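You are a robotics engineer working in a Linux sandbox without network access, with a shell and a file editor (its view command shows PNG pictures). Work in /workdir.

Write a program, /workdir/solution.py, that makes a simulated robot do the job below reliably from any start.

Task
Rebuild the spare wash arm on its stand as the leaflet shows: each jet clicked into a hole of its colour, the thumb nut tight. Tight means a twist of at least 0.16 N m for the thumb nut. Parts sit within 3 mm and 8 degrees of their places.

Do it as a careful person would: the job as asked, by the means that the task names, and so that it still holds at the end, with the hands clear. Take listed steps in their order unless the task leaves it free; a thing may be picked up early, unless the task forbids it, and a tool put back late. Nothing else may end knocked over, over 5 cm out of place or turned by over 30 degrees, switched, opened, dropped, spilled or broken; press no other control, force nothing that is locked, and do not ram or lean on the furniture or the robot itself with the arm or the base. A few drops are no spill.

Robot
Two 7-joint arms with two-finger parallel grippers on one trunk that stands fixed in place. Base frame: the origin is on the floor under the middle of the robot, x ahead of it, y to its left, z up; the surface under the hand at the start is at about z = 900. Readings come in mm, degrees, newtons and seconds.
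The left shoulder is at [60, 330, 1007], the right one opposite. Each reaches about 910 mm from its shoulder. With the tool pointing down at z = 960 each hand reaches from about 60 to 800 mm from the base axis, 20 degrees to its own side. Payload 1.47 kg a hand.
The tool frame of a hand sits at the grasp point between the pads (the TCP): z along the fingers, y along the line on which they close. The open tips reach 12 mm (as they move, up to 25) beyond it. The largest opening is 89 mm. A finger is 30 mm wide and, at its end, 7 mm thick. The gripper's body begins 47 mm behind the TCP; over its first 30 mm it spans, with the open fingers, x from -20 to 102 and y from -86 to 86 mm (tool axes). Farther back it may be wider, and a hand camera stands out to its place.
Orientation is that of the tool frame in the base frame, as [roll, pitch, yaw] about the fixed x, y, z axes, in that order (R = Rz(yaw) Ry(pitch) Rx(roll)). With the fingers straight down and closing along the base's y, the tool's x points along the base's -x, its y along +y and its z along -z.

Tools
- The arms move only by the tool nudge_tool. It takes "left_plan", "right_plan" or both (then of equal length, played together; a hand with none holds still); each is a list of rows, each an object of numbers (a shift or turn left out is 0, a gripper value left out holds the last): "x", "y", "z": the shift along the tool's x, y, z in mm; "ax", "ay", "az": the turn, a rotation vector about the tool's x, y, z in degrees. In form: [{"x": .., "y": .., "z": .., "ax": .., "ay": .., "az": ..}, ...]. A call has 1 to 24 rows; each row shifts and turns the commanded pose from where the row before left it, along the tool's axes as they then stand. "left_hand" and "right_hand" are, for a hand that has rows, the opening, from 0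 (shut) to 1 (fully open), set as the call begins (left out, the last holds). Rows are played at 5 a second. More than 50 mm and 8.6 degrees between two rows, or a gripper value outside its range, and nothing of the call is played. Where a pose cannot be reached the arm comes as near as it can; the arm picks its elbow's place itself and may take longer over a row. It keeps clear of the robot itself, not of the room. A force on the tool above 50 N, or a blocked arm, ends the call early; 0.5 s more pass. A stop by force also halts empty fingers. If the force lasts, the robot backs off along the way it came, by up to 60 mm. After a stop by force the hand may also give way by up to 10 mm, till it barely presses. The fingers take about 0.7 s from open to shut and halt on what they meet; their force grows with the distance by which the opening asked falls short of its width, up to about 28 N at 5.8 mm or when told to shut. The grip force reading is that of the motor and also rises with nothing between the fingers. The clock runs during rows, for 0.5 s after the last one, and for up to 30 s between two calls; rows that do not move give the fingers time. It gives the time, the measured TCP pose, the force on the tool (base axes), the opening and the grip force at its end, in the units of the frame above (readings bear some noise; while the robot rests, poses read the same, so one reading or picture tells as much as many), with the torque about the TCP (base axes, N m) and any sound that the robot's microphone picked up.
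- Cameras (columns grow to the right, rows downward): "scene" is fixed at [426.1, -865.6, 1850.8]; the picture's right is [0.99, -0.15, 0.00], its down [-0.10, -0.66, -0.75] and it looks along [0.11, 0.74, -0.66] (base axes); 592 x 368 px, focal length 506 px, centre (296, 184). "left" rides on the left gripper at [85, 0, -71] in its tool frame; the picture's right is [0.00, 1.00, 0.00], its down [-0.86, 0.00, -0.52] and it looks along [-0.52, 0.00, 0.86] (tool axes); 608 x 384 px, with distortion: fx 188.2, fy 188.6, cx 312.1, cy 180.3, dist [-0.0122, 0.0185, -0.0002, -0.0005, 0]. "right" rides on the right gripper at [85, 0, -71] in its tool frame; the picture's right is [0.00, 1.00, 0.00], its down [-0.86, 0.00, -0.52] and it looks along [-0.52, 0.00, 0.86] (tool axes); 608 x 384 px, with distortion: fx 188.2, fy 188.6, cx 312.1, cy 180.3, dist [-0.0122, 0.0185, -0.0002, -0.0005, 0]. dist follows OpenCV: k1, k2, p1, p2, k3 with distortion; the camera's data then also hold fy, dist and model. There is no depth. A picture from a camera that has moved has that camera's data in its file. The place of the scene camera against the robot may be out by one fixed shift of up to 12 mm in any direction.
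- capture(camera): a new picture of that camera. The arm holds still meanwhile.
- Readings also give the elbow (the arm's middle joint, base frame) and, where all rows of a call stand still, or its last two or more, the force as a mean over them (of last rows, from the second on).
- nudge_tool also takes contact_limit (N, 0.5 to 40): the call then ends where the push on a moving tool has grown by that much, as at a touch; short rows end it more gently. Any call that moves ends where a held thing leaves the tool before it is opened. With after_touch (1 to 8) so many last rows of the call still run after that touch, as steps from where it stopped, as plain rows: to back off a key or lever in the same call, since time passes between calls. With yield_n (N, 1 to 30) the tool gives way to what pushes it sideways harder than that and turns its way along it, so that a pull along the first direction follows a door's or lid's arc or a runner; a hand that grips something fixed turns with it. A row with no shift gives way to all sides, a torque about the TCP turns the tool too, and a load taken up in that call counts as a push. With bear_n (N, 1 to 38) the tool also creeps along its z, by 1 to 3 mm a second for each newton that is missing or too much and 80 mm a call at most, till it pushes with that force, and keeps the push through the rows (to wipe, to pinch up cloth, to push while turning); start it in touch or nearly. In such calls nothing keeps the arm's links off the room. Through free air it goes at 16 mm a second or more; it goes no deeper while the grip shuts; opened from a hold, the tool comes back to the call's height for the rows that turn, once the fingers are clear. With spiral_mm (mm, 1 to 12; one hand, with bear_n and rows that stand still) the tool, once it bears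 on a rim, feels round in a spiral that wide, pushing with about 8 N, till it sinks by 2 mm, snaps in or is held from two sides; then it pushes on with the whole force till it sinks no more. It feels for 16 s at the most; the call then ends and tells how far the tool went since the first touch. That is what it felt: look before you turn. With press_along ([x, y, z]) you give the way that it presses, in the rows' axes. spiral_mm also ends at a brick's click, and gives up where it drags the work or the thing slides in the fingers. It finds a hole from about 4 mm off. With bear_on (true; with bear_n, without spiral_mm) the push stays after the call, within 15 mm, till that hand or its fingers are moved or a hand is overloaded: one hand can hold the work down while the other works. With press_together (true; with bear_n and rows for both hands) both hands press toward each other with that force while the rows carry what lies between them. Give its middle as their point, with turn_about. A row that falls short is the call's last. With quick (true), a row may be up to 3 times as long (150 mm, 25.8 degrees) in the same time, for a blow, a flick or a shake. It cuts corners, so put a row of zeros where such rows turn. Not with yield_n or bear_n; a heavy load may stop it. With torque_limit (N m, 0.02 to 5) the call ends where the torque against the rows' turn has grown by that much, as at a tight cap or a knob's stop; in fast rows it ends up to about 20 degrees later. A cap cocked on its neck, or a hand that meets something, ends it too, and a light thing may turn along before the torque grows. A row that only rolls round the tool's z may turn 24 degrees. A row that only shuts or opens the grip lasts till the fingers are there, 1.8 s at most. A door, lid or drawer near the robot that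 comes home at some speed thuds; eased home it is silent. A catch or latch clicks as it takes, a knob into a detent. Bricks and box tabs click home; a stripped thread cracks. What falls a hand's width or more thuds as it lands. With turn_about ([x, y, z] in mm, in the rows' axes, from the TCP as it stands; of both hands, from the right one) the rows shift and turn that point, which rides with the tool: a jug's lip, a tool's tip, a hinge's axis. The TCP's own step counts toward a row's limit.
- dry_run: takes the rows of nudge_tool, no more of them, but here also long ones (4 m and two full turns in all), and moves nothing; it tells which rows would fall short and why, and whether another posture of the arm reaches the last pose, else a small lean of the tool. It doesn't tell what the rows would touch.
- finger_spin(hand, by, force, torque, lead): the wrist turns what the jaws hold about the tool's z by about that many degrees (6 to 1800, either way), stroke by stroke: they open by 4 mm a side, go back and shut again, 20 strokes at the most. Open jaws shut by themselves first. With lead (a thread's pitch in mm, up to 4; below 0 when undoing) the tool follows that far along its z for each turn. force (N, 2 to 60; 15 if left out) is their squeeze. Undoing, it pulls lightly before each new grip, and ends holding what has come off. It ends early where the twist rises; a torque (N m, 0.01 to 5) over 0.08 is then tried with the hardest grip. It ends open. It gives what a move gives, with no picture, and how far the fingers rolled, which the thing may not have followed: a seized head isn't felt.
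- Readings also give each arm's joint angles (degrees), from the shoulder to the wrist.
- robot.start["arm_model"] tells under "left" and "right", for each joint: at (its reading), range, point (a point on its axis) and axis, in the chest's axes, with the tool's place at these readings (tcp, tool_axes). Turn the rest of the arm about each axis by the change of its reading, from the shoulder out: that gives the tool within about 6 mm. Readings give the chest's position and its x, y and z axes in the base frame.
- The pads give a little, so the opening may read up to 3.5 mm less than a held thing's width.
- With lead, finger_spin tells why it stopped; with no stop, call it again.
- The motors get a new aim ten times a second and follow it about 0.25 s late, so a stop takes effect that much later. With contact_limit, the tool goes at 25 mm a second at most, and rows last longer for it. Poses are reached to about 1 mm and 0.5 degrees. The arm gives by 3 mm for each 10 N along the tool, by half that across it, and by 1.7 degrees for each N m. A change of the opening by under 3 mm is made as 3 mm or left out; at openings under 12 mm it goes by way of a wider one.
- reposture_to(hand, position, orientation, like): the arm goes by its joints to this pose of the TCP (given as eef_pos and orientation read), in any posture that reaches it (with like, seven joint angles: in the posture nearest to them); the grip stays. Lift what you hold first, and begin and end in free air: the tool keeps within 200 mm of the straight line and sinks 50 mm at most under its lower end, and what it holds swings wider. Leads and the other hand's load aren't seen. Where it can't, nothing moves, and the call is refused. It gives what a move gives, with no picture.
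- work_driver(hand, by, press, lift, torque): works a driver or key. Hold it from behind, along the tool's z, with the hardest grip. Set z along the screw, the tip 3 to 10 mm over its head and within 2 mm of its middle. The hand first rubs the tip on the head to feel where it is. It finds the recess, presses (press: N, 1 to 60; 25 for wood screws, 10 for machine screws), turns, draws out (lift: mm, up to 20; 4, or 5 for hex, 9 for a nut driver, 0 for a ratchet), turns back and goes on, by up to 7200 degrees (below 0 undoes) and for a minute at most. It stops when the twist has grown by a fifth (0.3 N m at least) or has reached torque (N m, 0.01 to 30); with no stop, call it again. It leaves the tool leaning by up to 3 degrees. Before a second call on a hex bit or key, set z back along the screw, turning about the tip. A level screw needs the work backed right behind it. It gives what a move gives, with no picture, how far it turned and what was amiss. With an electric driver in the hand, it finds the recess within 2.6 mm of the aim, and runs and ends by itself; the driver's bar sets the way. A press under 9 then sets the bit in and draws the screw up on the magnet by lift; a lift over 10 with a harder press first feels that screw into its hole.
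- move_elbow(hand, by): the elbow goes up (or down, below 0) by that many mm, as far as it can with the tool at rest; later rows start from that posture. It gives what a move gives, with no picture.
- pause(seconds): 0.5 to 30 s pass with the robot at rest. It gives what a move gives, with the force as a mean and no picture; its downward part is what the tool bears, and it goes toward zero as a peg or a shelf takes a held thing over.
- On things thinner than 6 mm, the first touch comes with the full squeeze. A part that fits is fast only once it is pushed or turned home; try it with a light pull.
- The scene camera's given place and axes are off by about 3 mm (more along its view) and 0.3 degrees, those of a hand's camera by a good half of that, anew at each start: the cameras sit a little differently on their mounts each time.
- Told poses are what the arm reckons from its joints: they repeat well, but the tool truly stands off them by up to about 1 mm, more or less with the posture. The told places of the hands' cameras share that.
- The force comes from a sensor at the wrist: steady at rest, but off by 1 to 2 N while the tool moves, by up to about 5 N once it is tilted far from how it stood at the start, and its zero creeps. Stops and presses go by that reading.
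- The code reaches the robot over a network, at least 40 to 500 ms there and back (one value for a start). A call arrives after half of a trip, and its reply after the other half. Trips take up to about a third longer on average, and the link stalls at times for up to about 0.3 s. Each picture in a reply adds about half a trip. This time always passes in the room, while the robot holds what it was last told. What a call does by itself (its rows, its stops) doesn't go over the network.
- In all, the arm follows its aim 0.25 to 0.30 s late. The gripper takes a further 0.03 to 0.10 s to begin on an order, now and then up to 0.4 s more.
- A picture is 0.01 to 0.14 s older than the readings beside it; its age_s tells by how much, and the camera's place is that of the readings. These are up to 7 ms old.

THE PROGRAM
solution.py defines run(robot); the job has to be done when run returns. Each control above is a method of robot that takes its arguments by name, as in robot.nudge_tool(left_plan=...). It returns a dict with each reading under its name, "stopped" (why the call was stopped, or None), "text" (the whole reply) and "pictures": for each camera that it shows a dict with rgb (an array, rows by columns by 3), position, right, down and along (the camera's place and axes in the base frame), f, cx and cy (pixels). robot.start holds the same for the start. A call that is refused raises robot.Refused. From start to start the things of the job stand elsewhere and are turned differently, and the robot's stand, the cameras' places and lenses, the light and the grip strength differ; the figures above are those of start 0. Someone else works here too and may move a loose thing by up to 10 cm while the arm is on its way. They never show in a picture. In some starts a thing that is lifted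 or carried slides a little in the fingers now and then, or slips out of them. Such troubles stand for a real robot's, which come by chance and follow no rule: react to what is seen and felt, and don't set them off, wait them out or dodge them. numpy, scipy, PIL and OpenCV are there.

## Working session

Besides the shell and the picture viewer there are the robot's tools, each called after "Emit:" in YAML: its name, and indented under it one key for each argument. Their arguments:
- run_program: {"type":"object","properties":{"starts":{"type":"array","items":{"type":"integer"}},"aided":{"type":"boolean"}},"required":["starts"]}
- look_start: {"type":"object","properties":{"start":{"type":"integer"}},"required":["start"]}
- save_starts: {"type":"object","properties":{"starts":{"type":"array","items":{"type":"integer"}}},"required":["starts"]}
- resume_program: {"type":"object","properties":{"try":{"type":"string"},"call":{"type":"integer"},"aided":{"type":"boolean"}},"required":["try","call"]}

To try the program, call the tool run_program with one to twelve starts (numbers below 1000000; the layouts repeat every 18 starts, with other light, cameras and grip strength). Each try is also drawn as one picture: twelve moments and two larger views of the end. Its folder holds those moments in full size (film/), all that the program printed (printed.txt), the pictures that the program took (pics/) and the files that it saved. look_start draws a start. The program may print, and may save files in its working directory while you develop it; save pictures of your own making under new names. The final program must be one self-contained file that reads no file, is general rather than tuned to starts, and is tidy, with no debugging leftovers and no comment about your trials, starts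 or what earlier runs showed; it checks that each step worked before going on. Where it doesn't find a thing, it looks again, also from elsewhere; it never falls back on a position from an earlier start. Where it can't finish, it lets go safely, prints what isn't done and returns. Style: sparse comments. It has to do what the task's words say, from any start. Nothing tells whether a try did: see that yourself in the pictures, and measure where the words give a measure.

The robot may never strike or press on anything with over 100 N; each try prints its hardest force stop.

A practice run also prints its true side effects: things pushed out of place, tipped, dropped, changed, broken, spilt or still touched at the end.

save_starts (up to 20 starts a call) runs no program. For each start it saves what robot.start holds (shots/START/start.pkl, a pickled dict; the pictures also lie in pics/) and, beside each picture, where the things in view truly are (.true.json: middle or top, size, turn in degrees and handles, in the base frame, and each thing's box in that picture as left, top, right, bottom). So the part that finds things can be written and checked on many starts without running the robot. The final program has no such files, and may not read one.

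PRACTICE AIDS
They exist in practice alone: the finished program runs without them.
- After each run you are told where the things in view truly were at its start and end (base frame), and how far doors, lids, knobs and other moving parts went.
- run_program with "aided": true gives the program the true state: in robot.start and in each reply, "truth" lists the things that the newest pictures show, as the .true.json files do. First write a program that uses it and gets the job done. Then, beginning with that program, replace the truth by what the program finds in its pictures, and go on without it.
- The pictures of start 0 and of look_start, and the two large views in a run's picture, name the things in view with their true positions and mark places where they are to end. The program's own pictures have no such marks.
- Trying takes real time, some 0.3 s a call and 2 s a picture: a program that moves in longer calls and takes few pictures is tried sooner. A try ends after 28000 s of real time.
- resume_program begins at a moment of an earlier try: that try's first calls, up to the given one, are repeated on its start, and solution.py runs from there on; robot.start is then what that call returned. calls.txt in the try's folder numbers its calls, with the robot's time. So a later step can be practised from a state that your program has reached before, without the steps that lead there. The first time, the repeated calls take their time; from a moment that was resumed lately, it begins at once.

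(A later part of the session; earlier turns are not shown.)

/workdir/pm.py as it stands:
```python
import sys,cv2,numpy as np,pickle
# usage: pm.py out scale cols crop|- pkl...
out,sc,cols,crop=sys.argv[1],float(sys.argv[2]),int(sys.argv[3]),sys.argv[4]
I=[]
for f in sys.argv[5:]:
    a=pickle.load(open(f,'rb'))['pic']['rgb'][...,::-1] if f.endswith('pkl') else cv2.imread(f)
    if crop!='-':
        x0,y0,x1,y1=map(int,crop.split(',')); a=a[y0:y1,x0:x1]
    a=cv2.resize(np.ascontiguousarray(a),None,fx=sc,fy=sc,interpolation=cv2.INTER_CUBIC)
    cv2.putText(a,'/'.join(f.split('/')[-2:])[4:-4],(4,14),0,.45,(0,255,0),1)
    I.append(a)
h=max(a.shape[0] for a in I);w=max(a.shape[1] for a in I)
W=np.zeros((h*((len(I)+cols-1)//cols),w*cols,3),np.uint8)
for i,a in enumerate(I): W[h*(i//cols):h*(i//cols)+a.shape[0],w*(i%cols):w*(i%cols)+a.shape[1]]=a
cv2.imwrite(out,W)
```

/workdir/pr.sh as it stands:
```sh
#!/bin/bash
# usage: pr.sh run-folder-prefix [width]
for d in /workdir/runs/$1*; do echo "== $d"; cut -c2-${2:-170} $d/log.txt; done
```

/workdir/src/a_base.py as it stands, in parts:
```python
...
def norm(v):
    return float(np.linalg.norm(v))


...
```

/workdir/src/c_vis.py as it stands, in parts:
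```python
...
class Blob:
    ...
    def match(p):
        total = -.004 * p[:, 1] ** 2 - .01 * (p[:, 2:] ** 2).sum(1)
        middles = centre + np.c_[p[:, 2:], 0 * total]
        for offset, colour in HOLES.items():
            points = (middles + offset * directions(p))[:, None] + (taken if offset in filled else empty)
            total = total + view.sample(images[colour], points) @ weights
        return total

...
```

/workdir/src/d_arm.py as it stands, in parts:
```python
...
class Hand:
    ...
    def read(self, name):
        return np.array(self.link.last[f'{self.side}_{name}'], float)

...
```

Emit:
run_program:
  starts: [20,23,25,21,6,8,9,10,11,12,13,14]
  aided: true

```text
start 20: the program ran to its end; ended at 1212 s after 624 calls; force stops 0; side effects: none; picture: runs/017_start20/film.png
truly, at the start (base frame, mm): spindle stand middle [605.0, -41.0, 959.0], turned -97.0 degrees; bearing ring middle [582.0, 91.0, 906.0], turned 179.0 degrees; spare wash arm middle [482.0, 36.0, 913.0], turned -89.0 degrees; hub bush middle [675.0, 200.0, 920.0], turned -90.0 degrees; rinse rose middle [675.0, 278.0, 911.0], turned -90.0 degrees; thumb nut middle [585.0, 280.0, 913.0], turned -90.0 degrees; spray jet middle [608.0, -398.0, 920.0], turned -90.0 degrees; spray jet middle [510.0, -325.0, 909.0], turned 55.0 degrees; spray jet middle [567.0, -253.0, 909.0], turned 73.0 degrees; spray jet middle [653.0, -398.0, 920.0], turned -90.0 degrees; spray jet middle [698.0, -342.0, 920.0], turned -90.0 degrees; spray jet middle [563.0, -398.0, 920.0], turned -90.0 degrees; spray jet middle [698.0, -398.0, 920.0], turned -90.0 degrees; spray jet middle [655.0, -227.0, 909.0], turned 166.0 degrees; hub parts tray middle [630.0, 240.0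, 911.0], turned -90.0 degrees
truly, at the end (base frame, mm): spindle stand middle [606.0, -42.0, 959.0], turned -97.0 degrees; spare wash arm middle [607.0, -41.0, 965.0], turned -60.0 degrees; rinse rose middle [606.0, -41.0, 997.0], turned -74.0 degrees; thumb nut middle [606.0, -41.0, 1014.0], turned -112.0 degrees; spray jet middle [579.0, 6.0, 975.0], turned -43.0 degrees; spray jet middle [654.0, -124.0, 975.0], turned -111.0 degrees; spray jet middle [674.0, -159.0, 975.0], turned -116.0 degrees; spray jet middle [520.0, 111.0, 975.0], turned -61.0 degrees; spray jet middle [560.0, 41.0, 975.0], turned -59.0 degrees; spray jet middle [634.0, -89.0, 975.0], turned -48.0 degrees; spray jet middle [540.0, 76.0, 975.0], turned -60.0 degrees; spray jet middle [694.0, -193.0, 975.0], turned -105.0 degrees; jet tray middle [630.0, -370.0, 910.0], turned -90.0 degrees; sixth-size steel pan middle [570.0, 760.0, 920.0], turned 90.0 degrees; hub parts tray middle [630.0, 240.0, 911.0], turned -90.0 degrees
truly, parts that move: label drawer slides from 0 (shut) to 240 (open) mm: 0 at the start, 0 to 0 on the way, 0 at the end
#624 t1212 END

start 23: the program ran to its end; ended at 916 s after 587 calls; force stops 0; side effects: none; picture: runs/017_start23/film.png
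truly, at the start (base frame, mm): spindle stand middle [592.0, 32.0, 959.0], turned -100.0 degrees; bearing ring middle [541.0, 180.0, 906.0], turned -31.0 degrees; spare wash arm middle [425.0, 26.0, 913.0], turned -97.0 degrees; hub bush middle [648.0, 295.0, 920.0], turned -90.0 degrees; rinse rose middle [648.0, 373.0, 911.0], turned -90.0 degrees; thumb nut middle [558.0, 376.0, 913.0], turned -90.0 degrees; spray jet middle [543.0, -298.0, 921.0], turned -89.0 degrees; spray jet middle [494.0, -212.0, 915.0], turned -103.0 degrees; spray jet middle [587.0, -210.0, 915.0], turned 94.0 degrees; spray jet middle [588.0, -297.0, 921.0], turned -89.0 degrees; spray jet middle [632.0, -240.0, 921.0], turned -89.0 degrees; spray jet middle [498.0, -299.0, 921.0], turned -89.0 degrees; spray jet middle [633.0, -296.0, 921.0], turned -89.0 degrees; spray jet middle [603.0, -161.0, 909.0], turned 62.0 degrees; hub parts tray middle [603.0, 335.0, 911.0], turned -90.0 degrees
truly, at the end (base frame, mm): spindle stand middle [592.0, 32.0, 959.0], turned -100.0 degrees; spare wash arm middle [593.0, 33.0, 965.0], turned -63.0 degrees; hub bush middle [593.0, 33.0, 974.0], turned -118.0 degrees; rinse rose middle [592.0, 33.0, 997.0], turned -156.0 degrees; thumb nut middle [592.0, 33.0, 1014.0], turned -122.0 degrees; spray jet middle [618.0, -16.0, 975.0], turned -62.0 degrees; spray jet middle [636.0, -52.0, 975.0], turned -96.0 degrees; spray jet middle [655.0, -87.0, 975.0], turned -49.0 degrees; spray jet middle [512.0, 188.0, 975.0], turned -30.0 degrees; spray jet middle [549.0, 117.0, 975.0], turned -75.0 degrees; spray jet middle [567.0, 81.0, 975.0], turned -59.0 degrees; spray jet middle [530.0, 152.0, 975.0], turned -53.0 degrees; spray jet middle [673.0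, -123.0, 975.0], turned -122.0 degrees; hub parts tray middle [603.0, 335.0, 911.0], turned -90.0 degrees; jet tray middle [564.0, -269.0, 910.0], turned -89.0 degrees
#587 t916 END

start 25: the program ran to its end; ended at 1007 s after 676 calls; force stops 0; side effects: none; picture: runs/017_start25/film.png
truly, at the start (base frame, mm): spindle stand middle [585.0, 36.0, 959.0], turned -94.0 degrees; bearing ring middle [561.0, 161.0, 906.0], turned -97.0 degrees; spare wash arm middle [452.0, 33.0, 913.0], turned -90.0 degrees; hub bush middle [607.0, 304.0, 920.0], turned -95.0 degrees; rinse rose middle [615.0, 382.0, 911.0], turned -95.0 degrees; thumb nut middle [525.0, 392.0, 913.0], turned -95.0 degrees; spray jet middle [557.0, -296.0, 920.0], turned -96.0 degrees; spray jet middle [579.0, -205.0, 917.0], turned -73.0 degrees; spray jet middle [596.0, -181.0, 909.0], turned -104.0 degrees; spray jet middle [602.0, -300.0, 920.0], turned -96.0 degrees; spray jet middle [652.0, -249.0, 920.0], turned -96.0 degrees; spray jet middle [512.0, -291.0, 920.0], turned -96.0 degrees; spray jet middle [646.0, -305.0, 920.0], turned -96.0 degrees; spray jet middle [471.0, -242.0, 912.0], turned 147.0 degrees; jet tray middle [582.0, -270.0, 910.0], turned -96.0 degrees; hub parts tray middle [566.0, 348.0, 911.0], turned -95.0 degrees
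truly, at the end (base frame, mm): spindle stand middle [585.0, 36.0, 959.0], turned -94.0 degrees; spare wash arm middle [586.0, 36.0, 965.0], turned -62.0 degrees; hub bush middle [586.0, 37.0, 974.0], turned -124.0 degrees; rinse rose middle [586.0, 36.0, 997.0], turned -147.0 degrees; thumb nut middle [586.0, 37.0, 1014.0], turned -132.0 degrees; spray jet middle [612.0, -12.0, 975.0], turned -69.0 degrees; spray jet middle [541.0, 120.0, 975.0], turned -164.0 degrees; spray jet middle [650.0, -83.0, 975.0], turned -97.0 degrees; spray jet middle [503.0, 191.0, 974.0], turned -36.0 degrees; spray jet middle [560.0, 85.0, 975.0], turned -80.0 degrees; spray jet middle [631.0, -47.0, 975.0], turned -69.0 degrees; spray jet middle [522.0, 155.0, 974.0], turned -68.0 degrees; spray jet middle [669.0, -118.0, 975.0], turned 138.0 degrees; hub parts tray middle [566.0, 348.0, 911.0], turned -95.0 degrees; jet tray middle [582.0, -270.0, 910.0], turned -96.0 degrees
truly, parts that move: label drawer slides from 0 (shut) to 240 (open) mm: 0 at the start, 0 to 0 on the way, 0 at the end
#272 t446 LOST blue [ 580.1 -212.1 915.6]
#562 t843 LOST red [ 453.5 -162.1 906.9]
#676 t1007 END

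start 21: the program ran to its end; ended at 1107 s after 649 calls; force stops 0; side effects: none; picture: runs/017_start21/film.png
truly, at the start (base frame, mm): spindle stand middle [642.0, -30.0, 959.0], turned -93.0 degrees; bearing ring middle [613.0, 234.0, 910.0], turned -2.0 degrees; spare wash arm middle [484.0, -33.0, 913.0], turned -84.0 degrees; hub bush middle [678.0, 256.0, 920.0], turned -79.0 degrees; rinse rose middle [664.0, 333.0, 911.0], turned -79.0 degrees; thumb nut middle [575.0, 318.0, 913.0], turned -79.0 degrees; spray jet middle [608.0, -348.0, 920.0], turned -90.0 degrees; spray jet middle [660.0, -261.0, 916.0], turned -96.0 degrees; spray jet middle [630.0, -204.0, 909.0], turned -74.0 degrees; spray jet middle [653.0, -348.0, 920.0], turned -90.0 degrees; spray jet middle [698.0, -292.0, 920.0], turned -90.0 degrees; spray jet middle [563.0, -348.0, 920.0], turned -90.0 degrees; spray jet middle [698.0, -348.0, 920.0], turned -90.0 degrees; spray jet middle [509.0, -328.0, 909.0], turned -171.0 degrees; hub parts tray middle [627.0, 287.0, 911.0], turned -79.0 degrees
truly, at the end (base frame, mm): spindle stand middle [643.0, -30.0, 959.0], turned -93.0 degrees; spare wash arm middle [643.0, -31.0, 965.0], turned -59.0 degrees; rinse rose middle [643.0, -30.0, 997.0], turned -79.0 degrees; thumb nut middle [643.0, -30.0, 1014.0], turned -107.0 degrees; spray jet middle [615.0, 17.0, 975.0], turned -58.0 degrees; spray jet middle [692.0, -112.0, 975.0], turned -156.0 degrees; spray jet middle [712.0, -146.0, 975.0], turned -129.0 degrees; spray jet middle [553.0, 120.0, 975.0], turned -58.0 degrees; spray jet middle [594.0, 51.0, 975.0], turned -57.0 degrees; spray jet middle [671.0, -78.0, 975.0], turned -59.0 degrees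; spray jet middle [574.0, 85.0, 975.0], turned -59.0 degrees; spray jet middle [733.0, -181.0, 975.0], turned -123.0 degrees; jet tray middle [630.0, -320.0, 910.0], turned -90.0 degrees; hub parts tray middle [627.0, 287.0, 911.0], turned -79.0 degrees
#649 t1106 END

start 6: the program ran to its end; ended at 1040 s after 638 calls; force stops 0; side effects: none; picture: runs/017_start6/film.png
truly, at the start (base frame, mm): spindle stand middle [639.0, 51.0, 959.0], turned -94.0 degrees; bearing ring middle [578.0, 186.0, 906.0], turned 46.0 degrees; spare wash arm middle [486.0, 41.0, 913.0], turned -96.0 degrees; hub bush middle [666.0, 313.0, 920.0], turned -85.0 degrees; rinse rose middle [659.0, 390.0, 911.0], turned -85.0 degrees; thumb nut middle [569.0, 384.0, 913.0], turned -85.0 degrees; spray jet middle [605.0, -305.0, 920.0], turned -91.0 degrees; spray jet middle [567.0, -170.0, 909.0], turned 103.0 degrees; spray jet middle [673.0, -140.0, 909.0], turned 163.0 degrees; spray jet middle [650.0, -306.0, 920.0], turned -91.0 degrees; spray jet middle [696.0, -250.0, 920.0], turned -91.0 degrees; spray jet middle [560.0, -304.0, 920.0], turned -91.0 degrees; spray jet middle [695.0, -306.0, 920.0], turned -91.0 degrees; spray jet middle [638.0, -150.0, 909.0], turned 162.0 degrees; jet tray middle [628.0, -277.0, 910.0], turned -91.0 degrees; label drawer middle [351.0, -50.0, 771.0], slid to 0.0 (shut 0.0, open 240.0)
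truly, at the end (base frame, mm): spindle stand middle [640.0, 51.0, 959.0], turned -94.0 degrees; spare wash arm middle [641.0, 52.0, 965.0], turned -61.0 degrees; hub bush middle [641.0, 51.0, 974.0], turned -110.0 degrees; rinse rose middle [641.0, 51.0, 997.0], turned -72.0 degrees; thumb nut middle [640.0, 51.0, 1014.0], turned -113.0 degrees; spray jet middle [615.0, 100.0, 975.0], turned -61.0 degrees; spray jet middle [686.0, -32.0, 975.0], turned -124.0 degrees; spray jet middle [706.0, -67.0, 975.0], turned -103.0 degrees; spray jet middle [557.0, 205.0, 975.0], turned -62.0 degrees; spray jet middle [595.0, 135.0, 975.0], turned -61.0 degrees; spray jet middle [667.0, 3.0, 975.0], turned -63.0 degrees; spray jet middle [576.0, 170.0, 975.0], turned -62.0 degrees; spray jet middle [725.0, -102.0, 975.0], turned -123.0 degrees; hub parts tray middle [618.0, 348.0, 911.0], turned -85.0 degrees; jet tray middle [628.0, -277.0, 910.0], turned -91.0 degrees
truly, parts that move: label drawer slides from 0 (shut) to 240 (open) mm: 0 at the start, 0 to 0 on the way, 0 at the end
#638 t1039 END

start 8: the program ran to its end; ended at 245 s after 150 calls; force stops 0; side effects: none; picture: runs/017_start8/film.png
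truly, at the start (base frame, mm): spindle stand middle [591.0, 23.0, 959.0], turned -93.0 degrees; bearing ring middle [569.0, 166.0, 906.0], turned -145.0 degrees; spare wash arm middle [440.0, 16.0, 913.0], turned -90.0 degrees; hub bush middle [655.0, 285.0, 920.0], turned -87.0 degrees; rinse rose middle [651.0, 363.0, 911.0], turned -87.0 degrees; thumb nut middle [561.0, 360.0, 913.0], turned -87.0 degrees; spray jet middle [558.0, -298.0, 920.0], turned -90.0 degrees; spray jet middle [614.0, -166.0, 909.0], turned -92.0 degrees; spray jet middle [485.0, -129.0, 909.0], turned 128.0 degrees; spray jet middle [603.0, -298.0, 920.0], turned -90.0 degrees; spray jet middle [648.0, -242.0, 920.0], turned -90.0 degrees; spray jet middle [513.0, -298.0, 920.0], turned -90.0 degrees; spray jet middle [648.0, -298.0, 920.0], turned -90.0 degrees; spray jet middle [559.0, -179.0, 909.0], turned 113.0 degrees; jet tray middle [580.0, -270.0, 910.0], turned -90.0 degrees; hub parts tray middle [608.0, 323.0, 911.0], turned -87.0 degrees
truly, at the end (base frame, mm): spindle stand middle [591.0, 23.0, 959.0], turned -93.0 degrees; spare wash arm middle [590.0, 27.0, 965.0], turned -60.0 degrees; hub bush middle [591.0, 24.0, 994.0], turned -107.0 degrees; rinse rose middle [651.0, 363.0, 911.0], turned -87.0 degrees; thumb nut middle [561.0, 360.0, 913.0], turned -87.0 degrees; spray jet middle [558.0, -298.0, 920.0], turned -90.0 degrees; spray jet middle [614.0, -166.0, 909.0], turned -92.0 degrees; spray jet middle [517.0, -150.0, 909.0], turned -37.0 degrees; spray jet middle [603.0, -298.0, 920.0], turned -90.0 degrees; spray jet middle [648.0, -242.0, 920.0], turned -90.0 degrees; spray jet middle [513.0, -298.0, 920.0], turned -90.0 degrees; spray jet middle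 [648.0, -298.0, 920.0], turned -90.0 degrees; spray jet middle [559.0, -179.0, 909.0], turned 113.0 degrees; hub parts tray middle [608.0, 323.0, 911.0], turned -87.0 degrees; jet tray middle [580.0, -270.0, 910.0], turned -90.0 degrees
#77 t139 SLIPPED wash arm
Stopped, as the hub bush does not go home. Not done: hub bush, rinse rose, thumb nut, red jet, yellow jet, blue jet, blue jet, blue jet, blue jet, yellow jet, red jet.
#150 t245 END

start 9: the program ran to its end; ended at 1036 s after 681 calls; force stops 0; side effects: none; picture: runs/017_start9/film.png
truly, at the start (base frame, mm): spindle stand middle [647.0, 41.0, 959.0], turned -90.0 degrees; bearing ring middle [618.0, 190.0, 906.0], turned -152.0 degrees; spare wash arm middle [526.0, 168.0, 913.0], turned -90.0 degrees; hub bush middle [744.0, 295.0, 920.0], turned -95.0 degrees; rinse rose middle [751.0, 373.0, 911.0], turned -95.0 degrees; thumb nut middle [661.0, 382.0, 913.0], turned -95.0 degrees; spray jet middle [658.0, -298.0, 921.0], turned -90.0 degrees; spray jet middle [703.0, -242.0, 921.0], turned -90.0 degrees; spray jet middle [586.0, -187.0, 909.0], turned -62.0 degrees; spray jet middle [703.0, -298.0, 921.0], turned -90.0 degrees; spray jet middle [748.0, -242.0, 921.0], turned -90.0 degrees; spray jet middle [613.0, -298.0, 921.0], turned -90.0 degrees; spray jet middle [748.0, -298.0, 921.0], turned -90.0 degrees; spray jet middle [643.0, -188.0, 909.0], turned -32.0 degrees; label drawer middle [401.0, -50.0, 771.0], slid to 0.0 (shut 0.0, open 240.0)
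truly, at the end (base frame, mm): spindle stand middle [674.0, -32.0, 959.0], turned -90.0 degrees; spare wash arm middle [674.0, -31.0, 965.0], turned -67.0 degrees; hub bush middle [674.0, -31.0, 974.0], turned -124.0 degrees; rinse rose middle [674.0, -32.0, 997.0], turned -160.0 degrees; thumb nut middle [674.0, -31.0, 1014.0], turned -130.0 degrees; spray jet middle [696.0, -82.0, 975.0], turned -69.0 degrees; spray jet middle [652.0, 19.0, 975.0], turned -80.0 degrees; spray jet middle [728.0, -155.0, 975.0], turned -123.0 degrees; spray jet middle [605.0, 129.0, 975.0], turned -67.0 degrees; spray jet middle [637.0, 56.0, 975.0], turned -81.0 degrees; spray jet middle [712.0, -119.0, 975.0], turned -66.0 degrees; spray jet middle [621.0, 92.0, 975.0], turned -69.0 degrees; spray jet middle [744.0, -192.0, 975.0], turned -92.0 degrees
truly, parts that move: label drawer slides from 0 (shut) to 240 (open) mm: 0 at the start, 0 to 0 on the way, 0 at the end
#681 t1036 END

start 10: the program ran to its end; ended at 1025 s after 681 calls; force stops 0; side effects: none; picture: runs/017_start10/film.png
truly, at the start (base frame, mm): spindle stand middle [640.0, 80.0, 959.0], turned -90.0 degrees; bearing ring middle [624.0, 258.0, 906.0], turned 101.0 degrees; spare wash arm middle [478.0, 92.0, 913.0], turned -85.0 degrees; hub bush middle [659.0, 357.0, 920.0], turned -89.0 degrees; rinse rose middle [658.0, 435.0, 911.0], turned -89.0 degrees; thumb nut middle [568.0, 435.0, 913.0], turned -89.0 degrees; spray jet middle [619.0, -255.0, 920.0], turned -87.0 degrees; spray jet middle [627.0, -135.0, 909.0], turned 12.0 degrees; spray jet middle [574.0, -144.0, 909.0], turned 128.0 degrees; spray jet middle [664.0, -253.0, 920.0], turned -87.0 degrees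; spray jet middle [706.0, -195.0, 920.0], turned -87.0 degrees; spray jet middle [574.0, -257.0, 920.0], turned -87.0 degrees; spray jet middle [709.0, -251.0, 920.0], turned -87.0 degrees; spray jet middle [519.0, -156.0, 909.0], turned -165.0 degrees; label drawer middle [351.0, 0.0, 771.0], slid to 0.0 (shut 0.0, open 240.0); jet tray middle [640.0, -226.0, 910.0], turned -87.0 degrees
truly, at the end (base frame, mm): spindle stand middle [641.0, 80.0, 959.0], turned -90.0 degrees; bearing ring middle [641.0, 81.0, 946.0], turned 83.0 degrees; spare wash arm middle [641.0, 81.0, 965.0], turned -67.0 degrees; hub bush middle [641.0, 81.0, 974.0], turned -120.0 degrees; rinse rose middle [641.0, 81.0, 997.0], turned -155.0 degrees; thumb nut middle [641.0, 81.0, 1014.0], turned -124.0 degrees; spray jet middle [619.0, 132.0, 975.0], turned -78.0 degrees; spray jet middle [678.0, -7.0, 975.0], turned 159.0 degrees; spray jet middle [694.0, -43.0, 975.0], turned 160.0 degrees; spray jet middle [572.0, 242.0, 975.0], turned -65.0 degrees; spray jet middle [604.0, 168.0, 975.0], turned -79.0 degrees; spray jet middle [662.0, 30.0, 975.0], turned -81.0 degrees; spray jet middle [588.0, 205.0, 975.0], turned -57.0 degrees; spray jet middle [709.0, -80.0, 975.0], turned -37.0 degrees; hub parts tray middle [613.0, 396.0, 911.0], turned -89.0 degrees
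truly, parts that move: label drawer slides from 0 (shut) to 240 (open) mm: 0 at the start, 0 to 0 on the way, 0 at the end
#681 t1025 END

start 11: the program ran to its end; ended at 2139 s after 1276 calls; force stops 0; side effects: pressed on main bench with the arm or base; picture: runs/017_start11/film.png
truly, at the start (base frame, mm): spindle stand middle [569.0, 2.0, 959.0], turned -176.0 degrees; bearing ring middle [541.0, 186.0, 906.0], turned 47.0 degrees; spare wash arm middle [433.0, 150.0, 913.0], turned -93.0 degrees; hub bush middle [648.0, 316.0, 920.0], turned -79.0 degrees; rinse rose middle [633.0, 392.0, 911.0], turned -79.0 degrees; thumb nut middle [545.0, 377.0, 913.0], turned -79.0 degrees; spray jet middle [555.0, -298.0, 920.0], turned -92.0 degrees; spray jet middle [602.0, -244.0, 920.0], turned -92.0 degrees; spray jet middle [467.0, -247.0, 914.0], turned 173.0 degrees; spray jet middle [600.0, -300.0, 920.0], turned -92.0 degrees; spray jet middle [647.0, -245.0, 920.0], turned -92.0 degrees; spray jet middle [510.0, -296.0, 920.0], turned -92.0 degrees; spray jet middle [645.0, -301.0, 920.0], turned -92.0 degrees; spray jet middle [492.0, -127.0, 909.0], turned -163.0 degrees; jet tray middle [579.0, -271.0, 910.0], turned -92.0 degrees
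truly, at the end (base frame, mm): spindle stand middle [569.0, 2.0, 959.0], turned -176.0 degrees; bearing ring middle [570.0, 2.0, 946.0], turned 32.0 degrees; spare wash arm middle [570.0, 3.0, 965.0], turned -75.0 degrees; rinse rose middle [570.0, 3.0, 997.0], turned -70.0 degrees; thumb nut middle [570.0, 2.0, 1014.0], turned -106.0 degrees; spray jet middle [584.0, -50.0, 975.0], turned -82.0 degrees; spray jet middle [556.0, 56.0, 975.0], turned -88.0 degrees; spray jet middle [605.0, -128.0, 975.0], turned -130.0 degrees; spray jet middle [600.0, -300.0, 921.0], turned -92.0 degrees; spray jet middle [546.0, 95.0, 975.0], turned -89.0 degrees; spray jet middle [595.0, -89.0, 975.0], turned -78.0 degrees; spray jet middle [535.0, 133.0, 975.0], turned -77.0 degrees; spray jet middle [390.0, -33.0, 909.0], turned -46.0 degrees; hub parts tray middle [596.0, 346.0, 911.0], turned -79.0 degrees; jet tray middle [579.0, -271.0, 910.0], turned -92.0 degrees
Stopped, as a red jet does not go in. Not done: red jet, red jet.
#1276 t2139 END

start 12: the program ran to its end; ended at 956 s after 639 calls; force stops 0; side effects: none; picture: runs/017_start12/film.png
truly, at the start (base frame, mm): spindle stand middle [587.0, 55.0, 959.0], turned 75.0 degrees; bearing ring middle [596.0, 198.0, 906.0], turned -104.0 degrees; spare wash arm middle [436.0, 21.0, 913.0], turned 86.0 degrees; hub bush middle [640.0, 304.0, 920.0], turned -93.0 degrees; rinse rose middle [644.0, 382.0, 911.0], turned -93.0 degrees; thumb nut middle [554.0, 388.0, 913.0], turned -93.0 degrees; spray jet middle [552.0, -299.0, 921.0], turned -87.0 degrees; spray jet middle [609.0, -126.0, 909.0], turned -128.0 degrees; spray jet middle [557.0, -131.0, 909.0], turned 98.0 degrees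; spray jet middle [597.0, -297.0, 921.0], turned -87.0 degrees; spray jet middle [640.0, -239.0, 921.0], turned -87.0 degrees; spray jet middle [507.0, -301.0, 921.0], turned -87.0 degrees; spray jet middle [642.0, -295.0, 921.0], turned -87.0 degrees; spray jet middle [599.0, -184.0, 909.0], turned 56.0 degrees; jet tray middle [573.0, -270.0, 910.0], turned -87.0 degrees
truly, at the end (base frame, mm): spindle stand middle [588.0, 55.0, 959.0], turned 75.0 degrees; spare wash arm middle [588.0, 54.0, 965.0], turned 120.0 degrees; hub bush middle [588.0, 54.0, 974.0], turned -118.0 degrees; rinse rose middle [588.0, 54.0, 997.0], turned -157.0 degrees; thumb nut middle [587.0, 54.0, 1014.0], turned -122.0 degrees; spray jet middle [616.0, 6.0, 975.0], turned -58.0 degrees; spray jet middle [636.0, -28.0, 975.0], turned -121.0 degrees; spray jet middle [656.0, -63.0, 975.0], turned -117.0 degrees; spray jet middle [500.0, 205.0, 975.0], turned -57.0 degrees; spray jet middle [540.0, 136.0, 975.0], turned -72.0 degrees; spray jet middle [560.0, 101.0, 975.0], turned -41.0 degrees; spray jet middle [520.0, 170.0, 975.0], turned -49.0 degrees; spray jet middle [676.0, -97.0, 975.0], turned 104.0 degrees; hub parts tray middle [597.0, 346.0, 911.0], turned -93.0 degrees; jet tray middle [573.0, -270.0, 910.0], turned -87.0 degrees
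#639 t956 END

start 13: the program ran to its end; ended at 1219 s after 710 calls; force stops 0; side effects: none; picture: runs/017_start13/film.png
truly, at the start (base frame, mm): spindle stand middle [635.0, 24.0, 959.0], turned -86.0 degrees; bearing ring middle [595.0, 171.0, 906.0], turned -44.0 degrees; spare wash arm middle [476.0, 36.0, 913.0], turned -103.0 degrees; hub bush middle [679.0, 314.0, 920.0], turned -85.0 degrees; rinse rose middle [673.0, 392.0, 911.0], turned -85.0 degrees; thumb nut middle [583.0, 386.0, 913.0], turned -85.0 degrees; spray jet middle [608.0, -298.0, 921.0], turned -90.0 degrees; spray jet middle [646.0, -185.0, 909.0], turned 167.0 degrees; spray jet middle [671.0, -146.0, 909.0], turned -146.0 degrees; spray jet middle [653.0, -298.0, 921.0], turned -90.0 degrees; spray jet middle [698.0, -242.0, 921.0], turned -90.0 degrees; spray jet middle [563.0, -298.0, 921.0], turned -90.0 degrees; spray jet middle [698.0, -298.0, 921.0], turned -90.0 degrees; spray jet middle [607.0, -137.0, 909.0], turned -164.0 degrees; jet tray middle [630.0, -270.0, 910.0], turned -90.0 degrees
truly, at the end (base frame, mm): spindle stand middle [664.0, -25.0, 959.0], turned -84.0 degrees; spare wash arm middle [664.0, -25.0, 965.0], turned -58.0 degrees; rinse rose middle [664.0, -25.0, 997.0], turned -151.0 degrees; thumb nut middle [664.0, -25.0, 1014.0], turned -116.0 degrees; spray jet middle [635.0, 22.0, 975.0], turned -58.0 degrees; spray jet middle [714.0, -106.0, 975.0], turned -164.0 degrees; spray jet middle [735.0, -140.0, 975.0], turned -151.0 degrees; spray jet middle [572.0, 124.0, 975.0], turned -58.0 degrees; spray jet middle [614.0, 56.0, 975.0], turned -73.0 degrees; spray jet middle [693.0, -72.0, 975.0], turned -60.0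 degrees; spray jet middle [593.0, 90.0, 975.0], turned -59.0 degrees; spray jet middle [756.0, -174.0, 975.0], turned -132.0 degrees; hub parts tray middle [631.0, 350.0, 911.0], turned -85.0 degrees; jet tray middle [630.0, -270.0, 910.0], turned -90.0 degrees
#710 t1219 END

start 14: the program ran to its end; ended at 1000 s after 633 calls; force stops 0; side effects: none; picture: runs/017_start14/film.png
truly, at the start (base frame, mm): spindle stand middle [592.0, 21.0, 959.0], turned -81.0 degrees; bearing ring middle [538.0, 300.0, 910.0], turned -95.0 degrees; spare wash arm middle [428.0, 75.0, 913.0], turned -93.0 degrees; hub bush middle [628.0, 292.0, 920.0], turned -95.0 degrees; rinse rose middle [634.0, 370.0, 911.0], turned -95.0 degrees; thumb nut middle [545.0, 379.0, 913.0], turned -95.0 degrees; spray jet middle [558.0, -298.0, 920.0], turned -90.0 degrees; spray jet middle [617.0, -151.0, 909.0], turned -59.0 degrees; spray jet middle [468.0, -219.0, 909.0], turned -32.0 degrees; spray jet middle [603.0, -298.0, 920.0], turned -90.0 degrees; spray jet middle [648.0, -242.0, 920.0], turned -90.0 degrees; spray jet middle [513.0, -298.0, 920.0], turned -90.0 degrees; spray jet middle [648.0, -298.0, 920.0], turned -90.0 degrees; spray jet middle [522.0, -183.0, 909.0], turned -166.0 degrees; jet tray middle [580.0, -270.0, 910.0], turned -90.0 degrees; hub parts tray middle [586.0, 336.0, 911.0], turned -95.0 degrees
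truly, at the end (base frame, mm): spindle stand middle [593.0, 20.0, 959.0], turned -81.0 degrees; spare wash arm middle [593.0, 20.0, 965.0], turned -60.0 degrees; hub bush middle [593.0, 21.0, 974.0], turned -121.0 degrees; rinse rose middle [593.0, 21.0, 997.0], turned -160.0 degrees; thumb nut middle [593.0, 21.0, 1014.0], turned -133.0 degrees; spray jet middle [565.0, 68.0, 975.0], turned -59.0 degrees; spray jet middle [641.0, -62.0, 975.0], turned -89.0 degrees; spray jet middle [661.0, -96.0, 975.0], turned -84.0 degrees; spray jet middle [505.0, 172.0, 974.0], turned -59.0 degrees; spray jet middle [545.0, 103.0, 974.0], turned -74.0 degrees; spray jet middle [621.0, -27.0, 975.0], turned -61.0 degrees; spray jet middle [525.0, 137.0, 974.0], turned -60.0 degrees; spray jet middle [681.0, -131.0, 975.0], turned -98.0 degrees; hub parts tray middle [586.0, 336.0, 911.0], turned -95.0 degrees; jet tray middle [581.0, -270.0, 910.0], turned -90.0 degrees
truly, parts that move: label drawer slides from 0 (shut) to 240 (open) mm: 0 at the start, 0 to 0 on the way, 0 at the end
#251 t436 LOST blue [ 614.1 -146.4 908.8]
#633 t1000 END
```

```bash
cd /workdir; ./pr.sh 017_start8 170 | awk '$1>=60'; ./pr.sh 017_start11 170 | grep -v "twist\|stroke\|err\|bar \|hole" | awk '$1>=230' | head -n 90
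```

```text
== /workdir/runs/017_start8
60 t105 stays 0.61
60 t105 in hand bearing ring [-0.2 -0.3 0. ]
60 t105    err bearing ring [ 0.9 -0.9] dz 0.5 tilt 0
63 t109 lowered bearing ring True 102.8 [-0.5 -0.1 -0.4]
64 t120    > nudge_tool stopped in row 3 (left hand): it sank and bears again, or is held from two sides; the commanded pose is now the measured []
64 t120 spiral 46.8 [ 1.8 -0.5 46.8]
65 t121 lowered bearing ring False 49.3 [-0.2 -0.2 -0.6]
66 t123 spindle True [-0.4 -0.4 0.3] [ 0.2 0.6 -0.5]
69 t127 plan wash arm -90.32 0 -60.0
73 t132    err spare wash [0.3 0. ]
77 t139    > nudge_tool stopped in row 3 (left hand): the held thing left the tool; the commanded pose is now the measured one []
77 t139 SLIPPED wash arm
83 t146    err hub bush [2.1 0.7]
83 t146    err thumb nut [0.9 1.5]
83 t146    err rinse rose [1.9 1.3]
83 t146 plan wash arm -84.93 0 -60.0
86 t153    err spare wash [0.1 0.4]
93 t162 stays 0.58
93 t162 in hand wash arm [ 1.9 -3. -5. ]
93 t162    err spare wash [ 2.1 -2.8] dz 2.5 tilt 0
99 t171 lowered wash arm True 54.29 [-0.5 0.4 -1.9]
101 t174 plan hub bush -4.25 0 -30.01
105 t179    err hub bush [ 0.6 -0. ]
118 t194 stays 0.61
118 t194 in hand hub bush [ 0.1 -0.3 0. ]
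118 t194    err hub bush [ 0.7 -0.8] dz 0.3 tilt 0
121 t199 lowered hub bush True 78.0 [-0.1 -0.4 0.8]
134 t218 bear [30.7] [25.7] [0.8] [[-6.8 1.7]]
135 t220 bush top 20.09
147 t238 bear [43.] [35.1] [0.7] [[-11.4  7. ]]
148 t240    > nudge_tool stopped in row 8 (left hand): the held thing left the tool; the commanded pose is now the measured one []
148 t240 bush top 19.89
150 t245 END
== /workdir/runs/017_start11
230 t427 unwound [ 15.3 -29.7  1.2 124.1  0.  70.5  1.6]
230 t427 grasp blue [ 509.9 -297.1 926.1] 18 yaw -0.0 lean 30.0 30.0 [-10. -0. 21.]
233 t430 over jet 0.9 [-0.1 0.3 0. ]
240 t440 took False [-0.3 0.2 0.3] 18.0 [-0.1 0.  0.5]
244 t444 in hand 0.9 [-0.3 0.4 0. ] 2.29
248 t453 insert -95 yaw 12.0 seated 7.5 8.5 [0.2 0.2 6. ] [0. 0.2 0.9]
254 t459 sits -95 0.96 [ 0. -0.1 0. ]
254 t459 grasp blue [ 555. -299.  926.1] 18 yaw -0.0 lean 30.0 30.0 [-10. -0. 21.]
257 t464 over jet 0.9 [-0.5 0.4 0. ]
260 t470 took False [ 0.4 -0.8 -0.1] 18.0 [0.1 0. 0.6]
264 t475 in hand 0.76 [0.1 0.6 0.4] 1.93
272 t487 insert -55 yaw 12.62 seated 7.5 15.0 [-0.5 -0.3 14.5] [ 0. -0.1 0. ]
273 t489 insert -55 yaw 12.62 seated 7.5 7.3 [ 0.6 -0.6 6.8] [ 0.6 -0.5 2. ]
279 t496 sits -55 0.96 [-0. -0.3 0. ]
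279 t496 grasp blue [ 602.3 -244.6 926.1] 18 yaw 15.0 lean 30.0 30.0 [-10. -0. 21.]
283 t501 over jet 0.9 [-0.6 -0.1 0. ]
286 t506 took False [0.3 0.1 0.5] 17.7 [0. 0. 0.7]
292 t514 in hand 0.78 [0.3 0.5 0.9] 1.02
295 t521 insert 55 yaw 13.54 seated 7.5 8.75 [0.5 0.1 8.2] [ 0.3 -0.2 1.2]
301 t528 sits 55 0.95 [0.1 0. 0. ]
301 t528 grasp blue [ 647.4 -246.4 926.1] 18 yaw 15.0 lean 30.0 30.0 [-10. -0. 21.]
306 t535 over jet 0.9 [-0.6 -0.1 0. ]
312 t543 took False [-0. -0. -0.4] 17.7 [ 0.4 -0.1 1. ]
318 t553 in hand 0.8 [0.6 0.4 1.2] 2.03
322 t561 insert 95 yaw 13.3 seated 7.5 11.02 [0.5 0.1 8.5] [0. 0.1 0.9]
323 t563 insert 95 yaw 13.3 seated 7.5 9.12 [1.3 0.1 6.6] [-0.1 -0.2 1.8]
329 t570 sits 95 0.96 [-0. -0.3 0. ]
334 t576 sits -95 0.95 [0.3 0.5 0. ]
340 t586    > nudge_tool  [heard: snap]
340 t586 bear [13.2] [20.] [10.3] [[-0.6 -0.3]]
341 t588 pressed [-95] 1 1 5.6
345 t592 sits -55 0.91 [0.1 0.9 0. ]
352 t604    > nudge_tool  [heard: snap]
352 t604 bear [17.3] [20.] [7.1] [[-0.6 -2.9]]
353 t606 pressed [-55] 2 2 3.4
358 t616 sits 55 0.82 [-1.4 0.5 0. ]
370 t633    > nudge_tool  [heard: snap]
370 t633 bear [22.8] [25.] [7.3] [[-2.4 2.7]]
371 t635 pressed [55] 3 3 3.3
375 t639 sits 95 0.95 [-0.6 -0.8 0. ]
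385 t653    > nudge_tool  [heard: snap]
385 t653 bear [21.1] [25.] [10.3] [[-2.4 4.1]]
386 t655 pressed [95] 4 4 6.2
394 t667 grasp yellow [ 462.2 -245.5 909.1] 18 yaw -25.09 lean 39.18 -90.0 [-7.5 0. 21. ]
397 t671 over jet 0.95 [-0.7 0.  0. ]
401 t678 took False [-0.3 0.3 0. ] 17.7 [0.1 0. 0.5]
409 t695 unwind right [391.6 -37.9 970.8] [ -9.4 -7.6 48.7 121.7  6.4 63.9 111.3]
411 t699 unwound [ 14.4 -29.7  1.8 124.  0.7 70.5  1. ]
417 t706 grasp yellow [387.8 -33.3 908.6] 18 yaw 105.44 lean -10.0 80.0 [-5.  0. 20.2]
420 t713 over jet 0.89 [0.6 1.2 0. ]
428 t723 took False [ 0.3 -0.2 0. ] 18.0 [-0.1 0.1 0.6]
432 t730 in hand 0.74 [-0.4 0.5 -0. ] -2.05
440 t745 insert -135 yaw 73.36 seated 10.72 13.75 [-0.1 0.3 9.2] [-0.7 0.7 0.6]
441 t747 insert -135 yaw 73.36 seated 10.72 10.25 [0.2 0.4 5.7] [-0.6 0.7 2. ]
447 t754 sits -135 0.91 [0.9 1.9 0. ]
447 t754 unwind right [ 574.3 -224. 1020.6] [ 16.4  10.3 -32.5 122.6  85.8  84.9 -131.2]
449 t759 unwound [ 14.3 -29.7  1.8 124.1  0.8 70.4  0.7]
449 t759 grasp yellow [ 645.6 -302.5 926.1] 18 yaw -0.0 lean 30.0 30.0 [-10. -0. 21.]
452 t762 over jet 0.9 [-1.  0.3 0. ]
455 t768 took False [0.2 0. 0.3] 18.0 [-0.1 0.  0.6]
461 t776 in hand 0.79 [0.3 0.8 0.3] 0.15
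469 t789 insert 135 yaw 13.56 seated 7.5 4.38 [ 0.3 0.3 -0.1] [-0.2 0.5 2.3]
475 t797 sits 135 0.97 [-0.1 -0.3 0. ]
480 t804 sits -135 0.95 [0.5 0.4 0. ]
483 t810 sits 135 0.95 [-0.5 -0.5 0. ]
491 t823    > nudge_tool  [heard: snap]
493 t826    > nudge_tool  [heard: snap]
493 t826 bear [26.7 28.9] [25.1 24.9] [5. 4.8] [[-7.8 -2.3] [-8.8 4. ]]
494 t828 pressed [-135 135] 6 6 1.0
504 t842 grasp red [ 498. -126.5 908.6] 18 yaw 16.96 lean 15.0 105.0 [-5.  0. 20.2]
507 t846 over jet 0.94 [0.6 0.2 0. ]
516 t858 took False [-0.7 0.3 0.1] 18.0 [-0.7 0.1 0.4]
527 t874 grasp red [392.2 -32.2 908.6] 18 yaw 44.86 lean -10.0 80.0 [-5.  0. 20.2]
530 t879 over jet 0.84 [0.2 0.9 0. ]
534 t885 took False [-0.2 0.1 0.1] 17.7 [-0.4 -0.1 0.4]
538 t892 in hand 0.75 [ 1.2 0.3 -3.3] 31.44
541 t899 insert -175 yaw 58.64 seated 7.69 54.04 [ -3. -15.3 47.5] [-1.1 0.  0.1]
542 t900 insert -175 yaw 58.64 seated 7.69 55.84 [ -1.1 -16.3 49.3] [-0.7 -0.1 0.1]
548 t912 unwind right [387.9 -31.4 969.2] [ 10.9 -21.2 30.1 142.2 20.2 36.6 -18.2]
550 t918 unwound [ 14.7 -29.7  1.5 124.1  0.7 70.4  0.8]
556 t926 grasp red [401.8 -33.3 908.6] 18 yaw 45.69 lean -10.0 80.0 [-5. -0. 20.2]
559 t930 over jet 0.85 [0.6 0.9 0. ]
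571 t946 took False [ 0.4 -0.7 0.4] 18.0 [-0.4 -0.2 0.5]
575 t953 in hand 0.81 [-1.1 0.1 -1.5] 24.38
578 t960 insert -175 yaw 58.52 seated 7.5 32.58 [ 0.3 -0. 26.1] [-0.8 0. -0.3]
579 t962 insert -175 yaw 58.52 seated 7.5 32.18 [ 0.1 0.7 25.7] [ 0.3 0.2 -0.1]
584 t973 unwind right [390.2 -29.2 969.7] [ 12.5 -15.9 28.2 135.4 11.8 45. -11.6]
586 t976 unwound [ 15.3 -29.5  1.2 123.9  0.1 70.7  1.2]
592 t983 grasp red [391.3 -23.6 908.6] 18 yaw 46.75 lean -10.0 80.0 [-5.  0. 20.2]
```

```bash
cd /workdir; ./pr.sh 017_start11 170 | grep -A1 "in hand 0" | grep -v "^--" | paste - - | cut -c1-130 | tail -n 22; python3 pm.py v/a.png 2.5 2 180,100,430,280 runs/017_start11/p{432,538,575}.pkl runs/017_start8/p093.pkl
```

```text
575 t953 in hand 0.81 [-1.1 0.1 -1.5] 24.38	575 t953    err jet [-1.5 -3.3 0.8] tilt 25 1
607 t1005 in hand 0.79 [ 1.  0.2 -3.2] 23.42	607 t1005    err jet [-2.6 -5.3 3.1] tilt 24 0
639 t1061 in hand 0.77 [ 1.  0.2 -3.7] 21.81	639 t1061    err jet [-2.1 -5.9 3. ] tilt 22 0
672 t1117 in hand 0.77 [ 1.  0.4 -2.7] 29.17	672 t1117    err jet [-2.5 -5.9 2.5] tilt 29 1
707 t1174 in hand 0.8 [ 1.3 0.2 -2.3] 24.16	707 t1174    err jet [-2.3 -4.7 2.3] tilt 24 0
737 t1225 in hand 0.8 [ 1.3 0.1 -2.8] 22.42	737 t1225    err jet [-2.3 -4.9 3. ] tilt 23 0
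764 t1272 in hand 0.79 [ 1.3 0.1 -4.1] 20.62	764 t1272    err jet [-2.4 -5.  2.5] tilt 21 1
798 t1332 in hand 0.78 [ 0.7 0.1 -3. ] 29.85	798 t1332    err jet [-2.8 -5.4 3.2] tilt 30 1
832 t1387 in hand 0.79 [ 0.9 0.1 -2.5] 24.93	832 t1387    err jet [-2.1 -4.7 2.1] tilt 25 0
862 t1444 in hand 0.79 [-1.3 0.4 -1.7] 27.13	862 t1444    err jet [-1.9 -4.8 1.4] tilt 27 0
892 t1498 in hand 0.75 [ 1.2 0.2 -2.9] 24.83	892 t1498    err jet [-2.1 -4.4 2.8] tilt 25 1
925 t1556 in hand 0.84 [ 1.3 0.4 -3.5] 20.03	925 t1556    err jet [-2.1 -4.9 3.3] tilt 20 0
956 t1610 in hand 0.79 [-0.3 0.2 -3.8] 20.06	956 t1610    err jet [-2.7 -4.9 3.5] tilt 20 1
991 t1667 in hand 0.81 [ 1.3 0.2 -2.9] 31.01	991 t1667    err jet [-2.7 -5.5 3.2] tilt 31 0
1024 t1725 in hand 0.83 [-0.8 0. -1.7] 19.68	1024 t1725    err jet [-2.2 -4.  0.8] tilt 19 0
1059 t1781 in hand 0.78 [ 1.  0.3 -2.9] 32.66	1059 t1781    err jet [-2. -5.4 2.4] tilt 32 1
1094 t1838 in hand 0.75 [ 0.7 0.4 -3.1] 25.01	1094 t1838    err jet [-2. -5.1 2.6] tilt 25 0
1130 t1896 in hand 0.79 [ 1.2 0.3 -3.4] 19.47	1130 t1896    err jet [-2.6 -4.6 3.2] tilt 20 1
1166 t1953 in hand 0.75 [ 0.6 0.9 -1.6] 34.18	1166 t1953    err jet [-1.5 -4.7 3.3] tilt 34 0
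1203 t2012 in hand 0.77 [ 1.5 1. -1.4] 38.39	1203 t2012    err jet [-2.1 -5.8 4.3] tilt 38 0
1232 t2059 in hand 0.75 [ 0.9 0.7 -2.7] 30.45	1232 t2059    err jet [-2. -5.7 3.4] tilt 31 1
1264 t2112 in hand 0.79 [ 1.  0.4 -2.4] 31.93	1264 t2112    err jet [-2.5 -5.3 2.7] tilt 32 0
```

View /workdir/v/a.png

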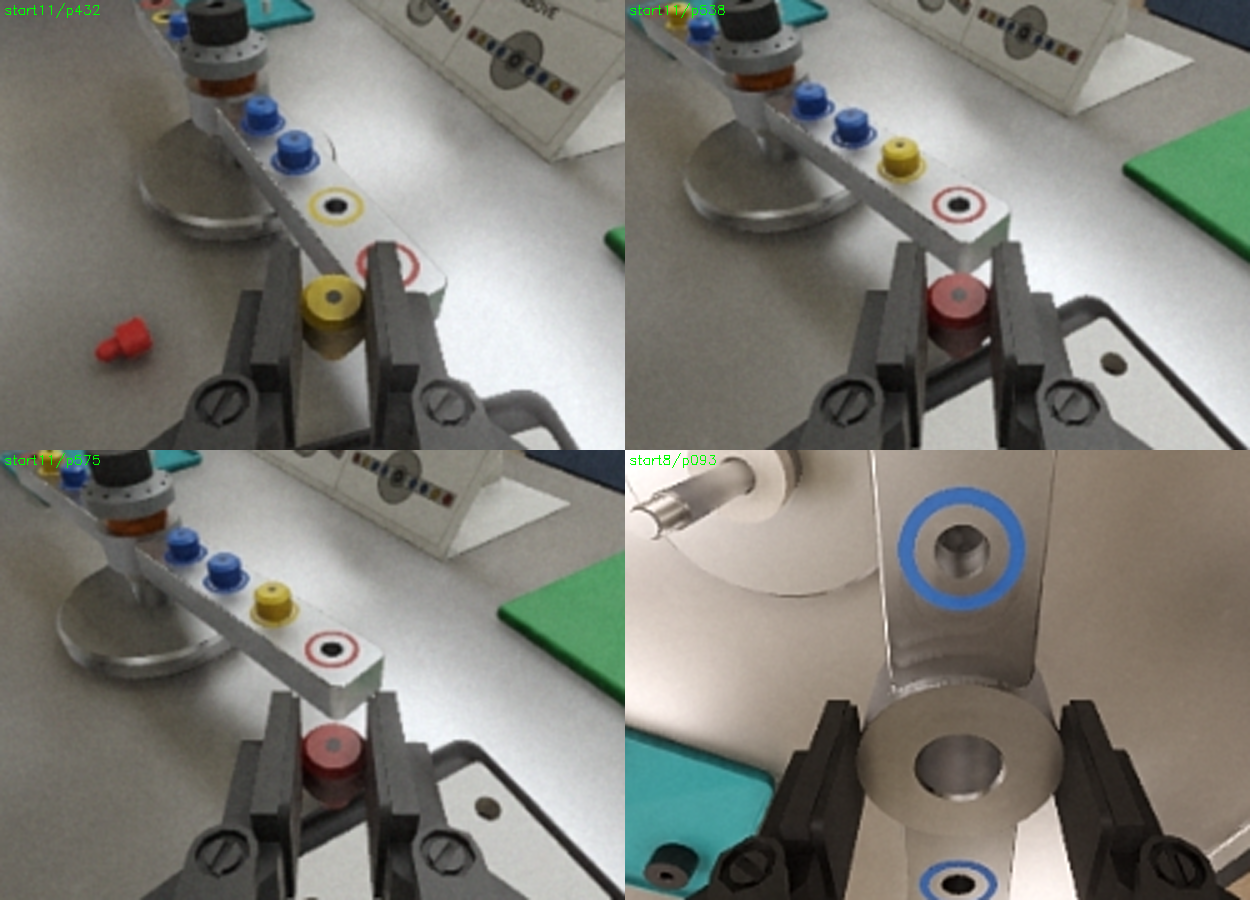

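```bash
cd /workdir; cat > dev/inh.py <<'E'
import glob,re,sys,numpy as np
for d in sorted(sum([glob.glob('/workdir/runs/%s*'%p) for p in sys.argv[1:]],[])):
    L=open(d+'/log.txt').read().split('\n'); n=0
    for a,b in zip(L,L[1:]):
        m=re.match(r'#(\d+) t\d+ in hand ([\d.]+) \[(.*)\] (\S+)',a); e=re.search(r'err jet \[(.*)\] tilt (\d+) (\d+)',b)
        if m and e:
            s=np.array(m[3].split(),float); er=np.array(e[1].split(),float); n+=1
            if (np.linalg.norm(s)>2 or abs(float(m[4]))>5 or np.linalg.norm(er)>2.8 or int(e[3])>2) and '017_start11' not in d: print(d[-11:],a,b.split('err')[1])
        m=re.match(r'#(\d+) t\d+ in hand ([a-z ]+) (\[(.*)\]|None)',a); e=re.search(r'\[(.*)\] dz (\S+) tilt (\d+)',b)
        if m and e and (m[3]=='None' or np.linalg.norm(np.array(m[4].split(),float))>1.5 or abs(float(e[2]))>1.5 or int(e[3])>2): print(d[-11:],a,b.split('err')[1])
E
python3 dev/inh.py 013 016 017; grep -h -E "SLIP|left the tool|thud" runs/01[67]*/log.txt | cut -c1-140 | sort | uniq | head -30
```

```text
#126 t234    > nudge_tool stopped in row 7 (left hand): the held thing left the tool; the commanded pose is now the measured one []
#136 t218    > nudge_tool stopped in row 7 (left hand): the held thing left the tool; the commanded pose is now the measured one []
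#148 t240    > nudge_tool stopped in row 8 (left hand): the held thing left the tool; the commanded pose is now the measured one []
#160 t292    > nudge_tool stopped in row 6 (left hand): the held thing left the tool; the commanded pose is now the measured one []
#77 t139    > nudge_tool stopped in row 3 (left hand): the held thing left the tool; the commanded pose is now the measured one []
#77 t139 SLIPPED wash armTraceback (most recent call last):
  File "/workdir/dev/inh.py", line 3, in <module>
    L=open(d+'/log.txt').read().split('\n'); n=0
      ~~~~^^^^^^^^^^^^^^
FileNotFoundError: [Errno 2] No such file or directory: '/workdir/runs/013_start0/log.txt'
```

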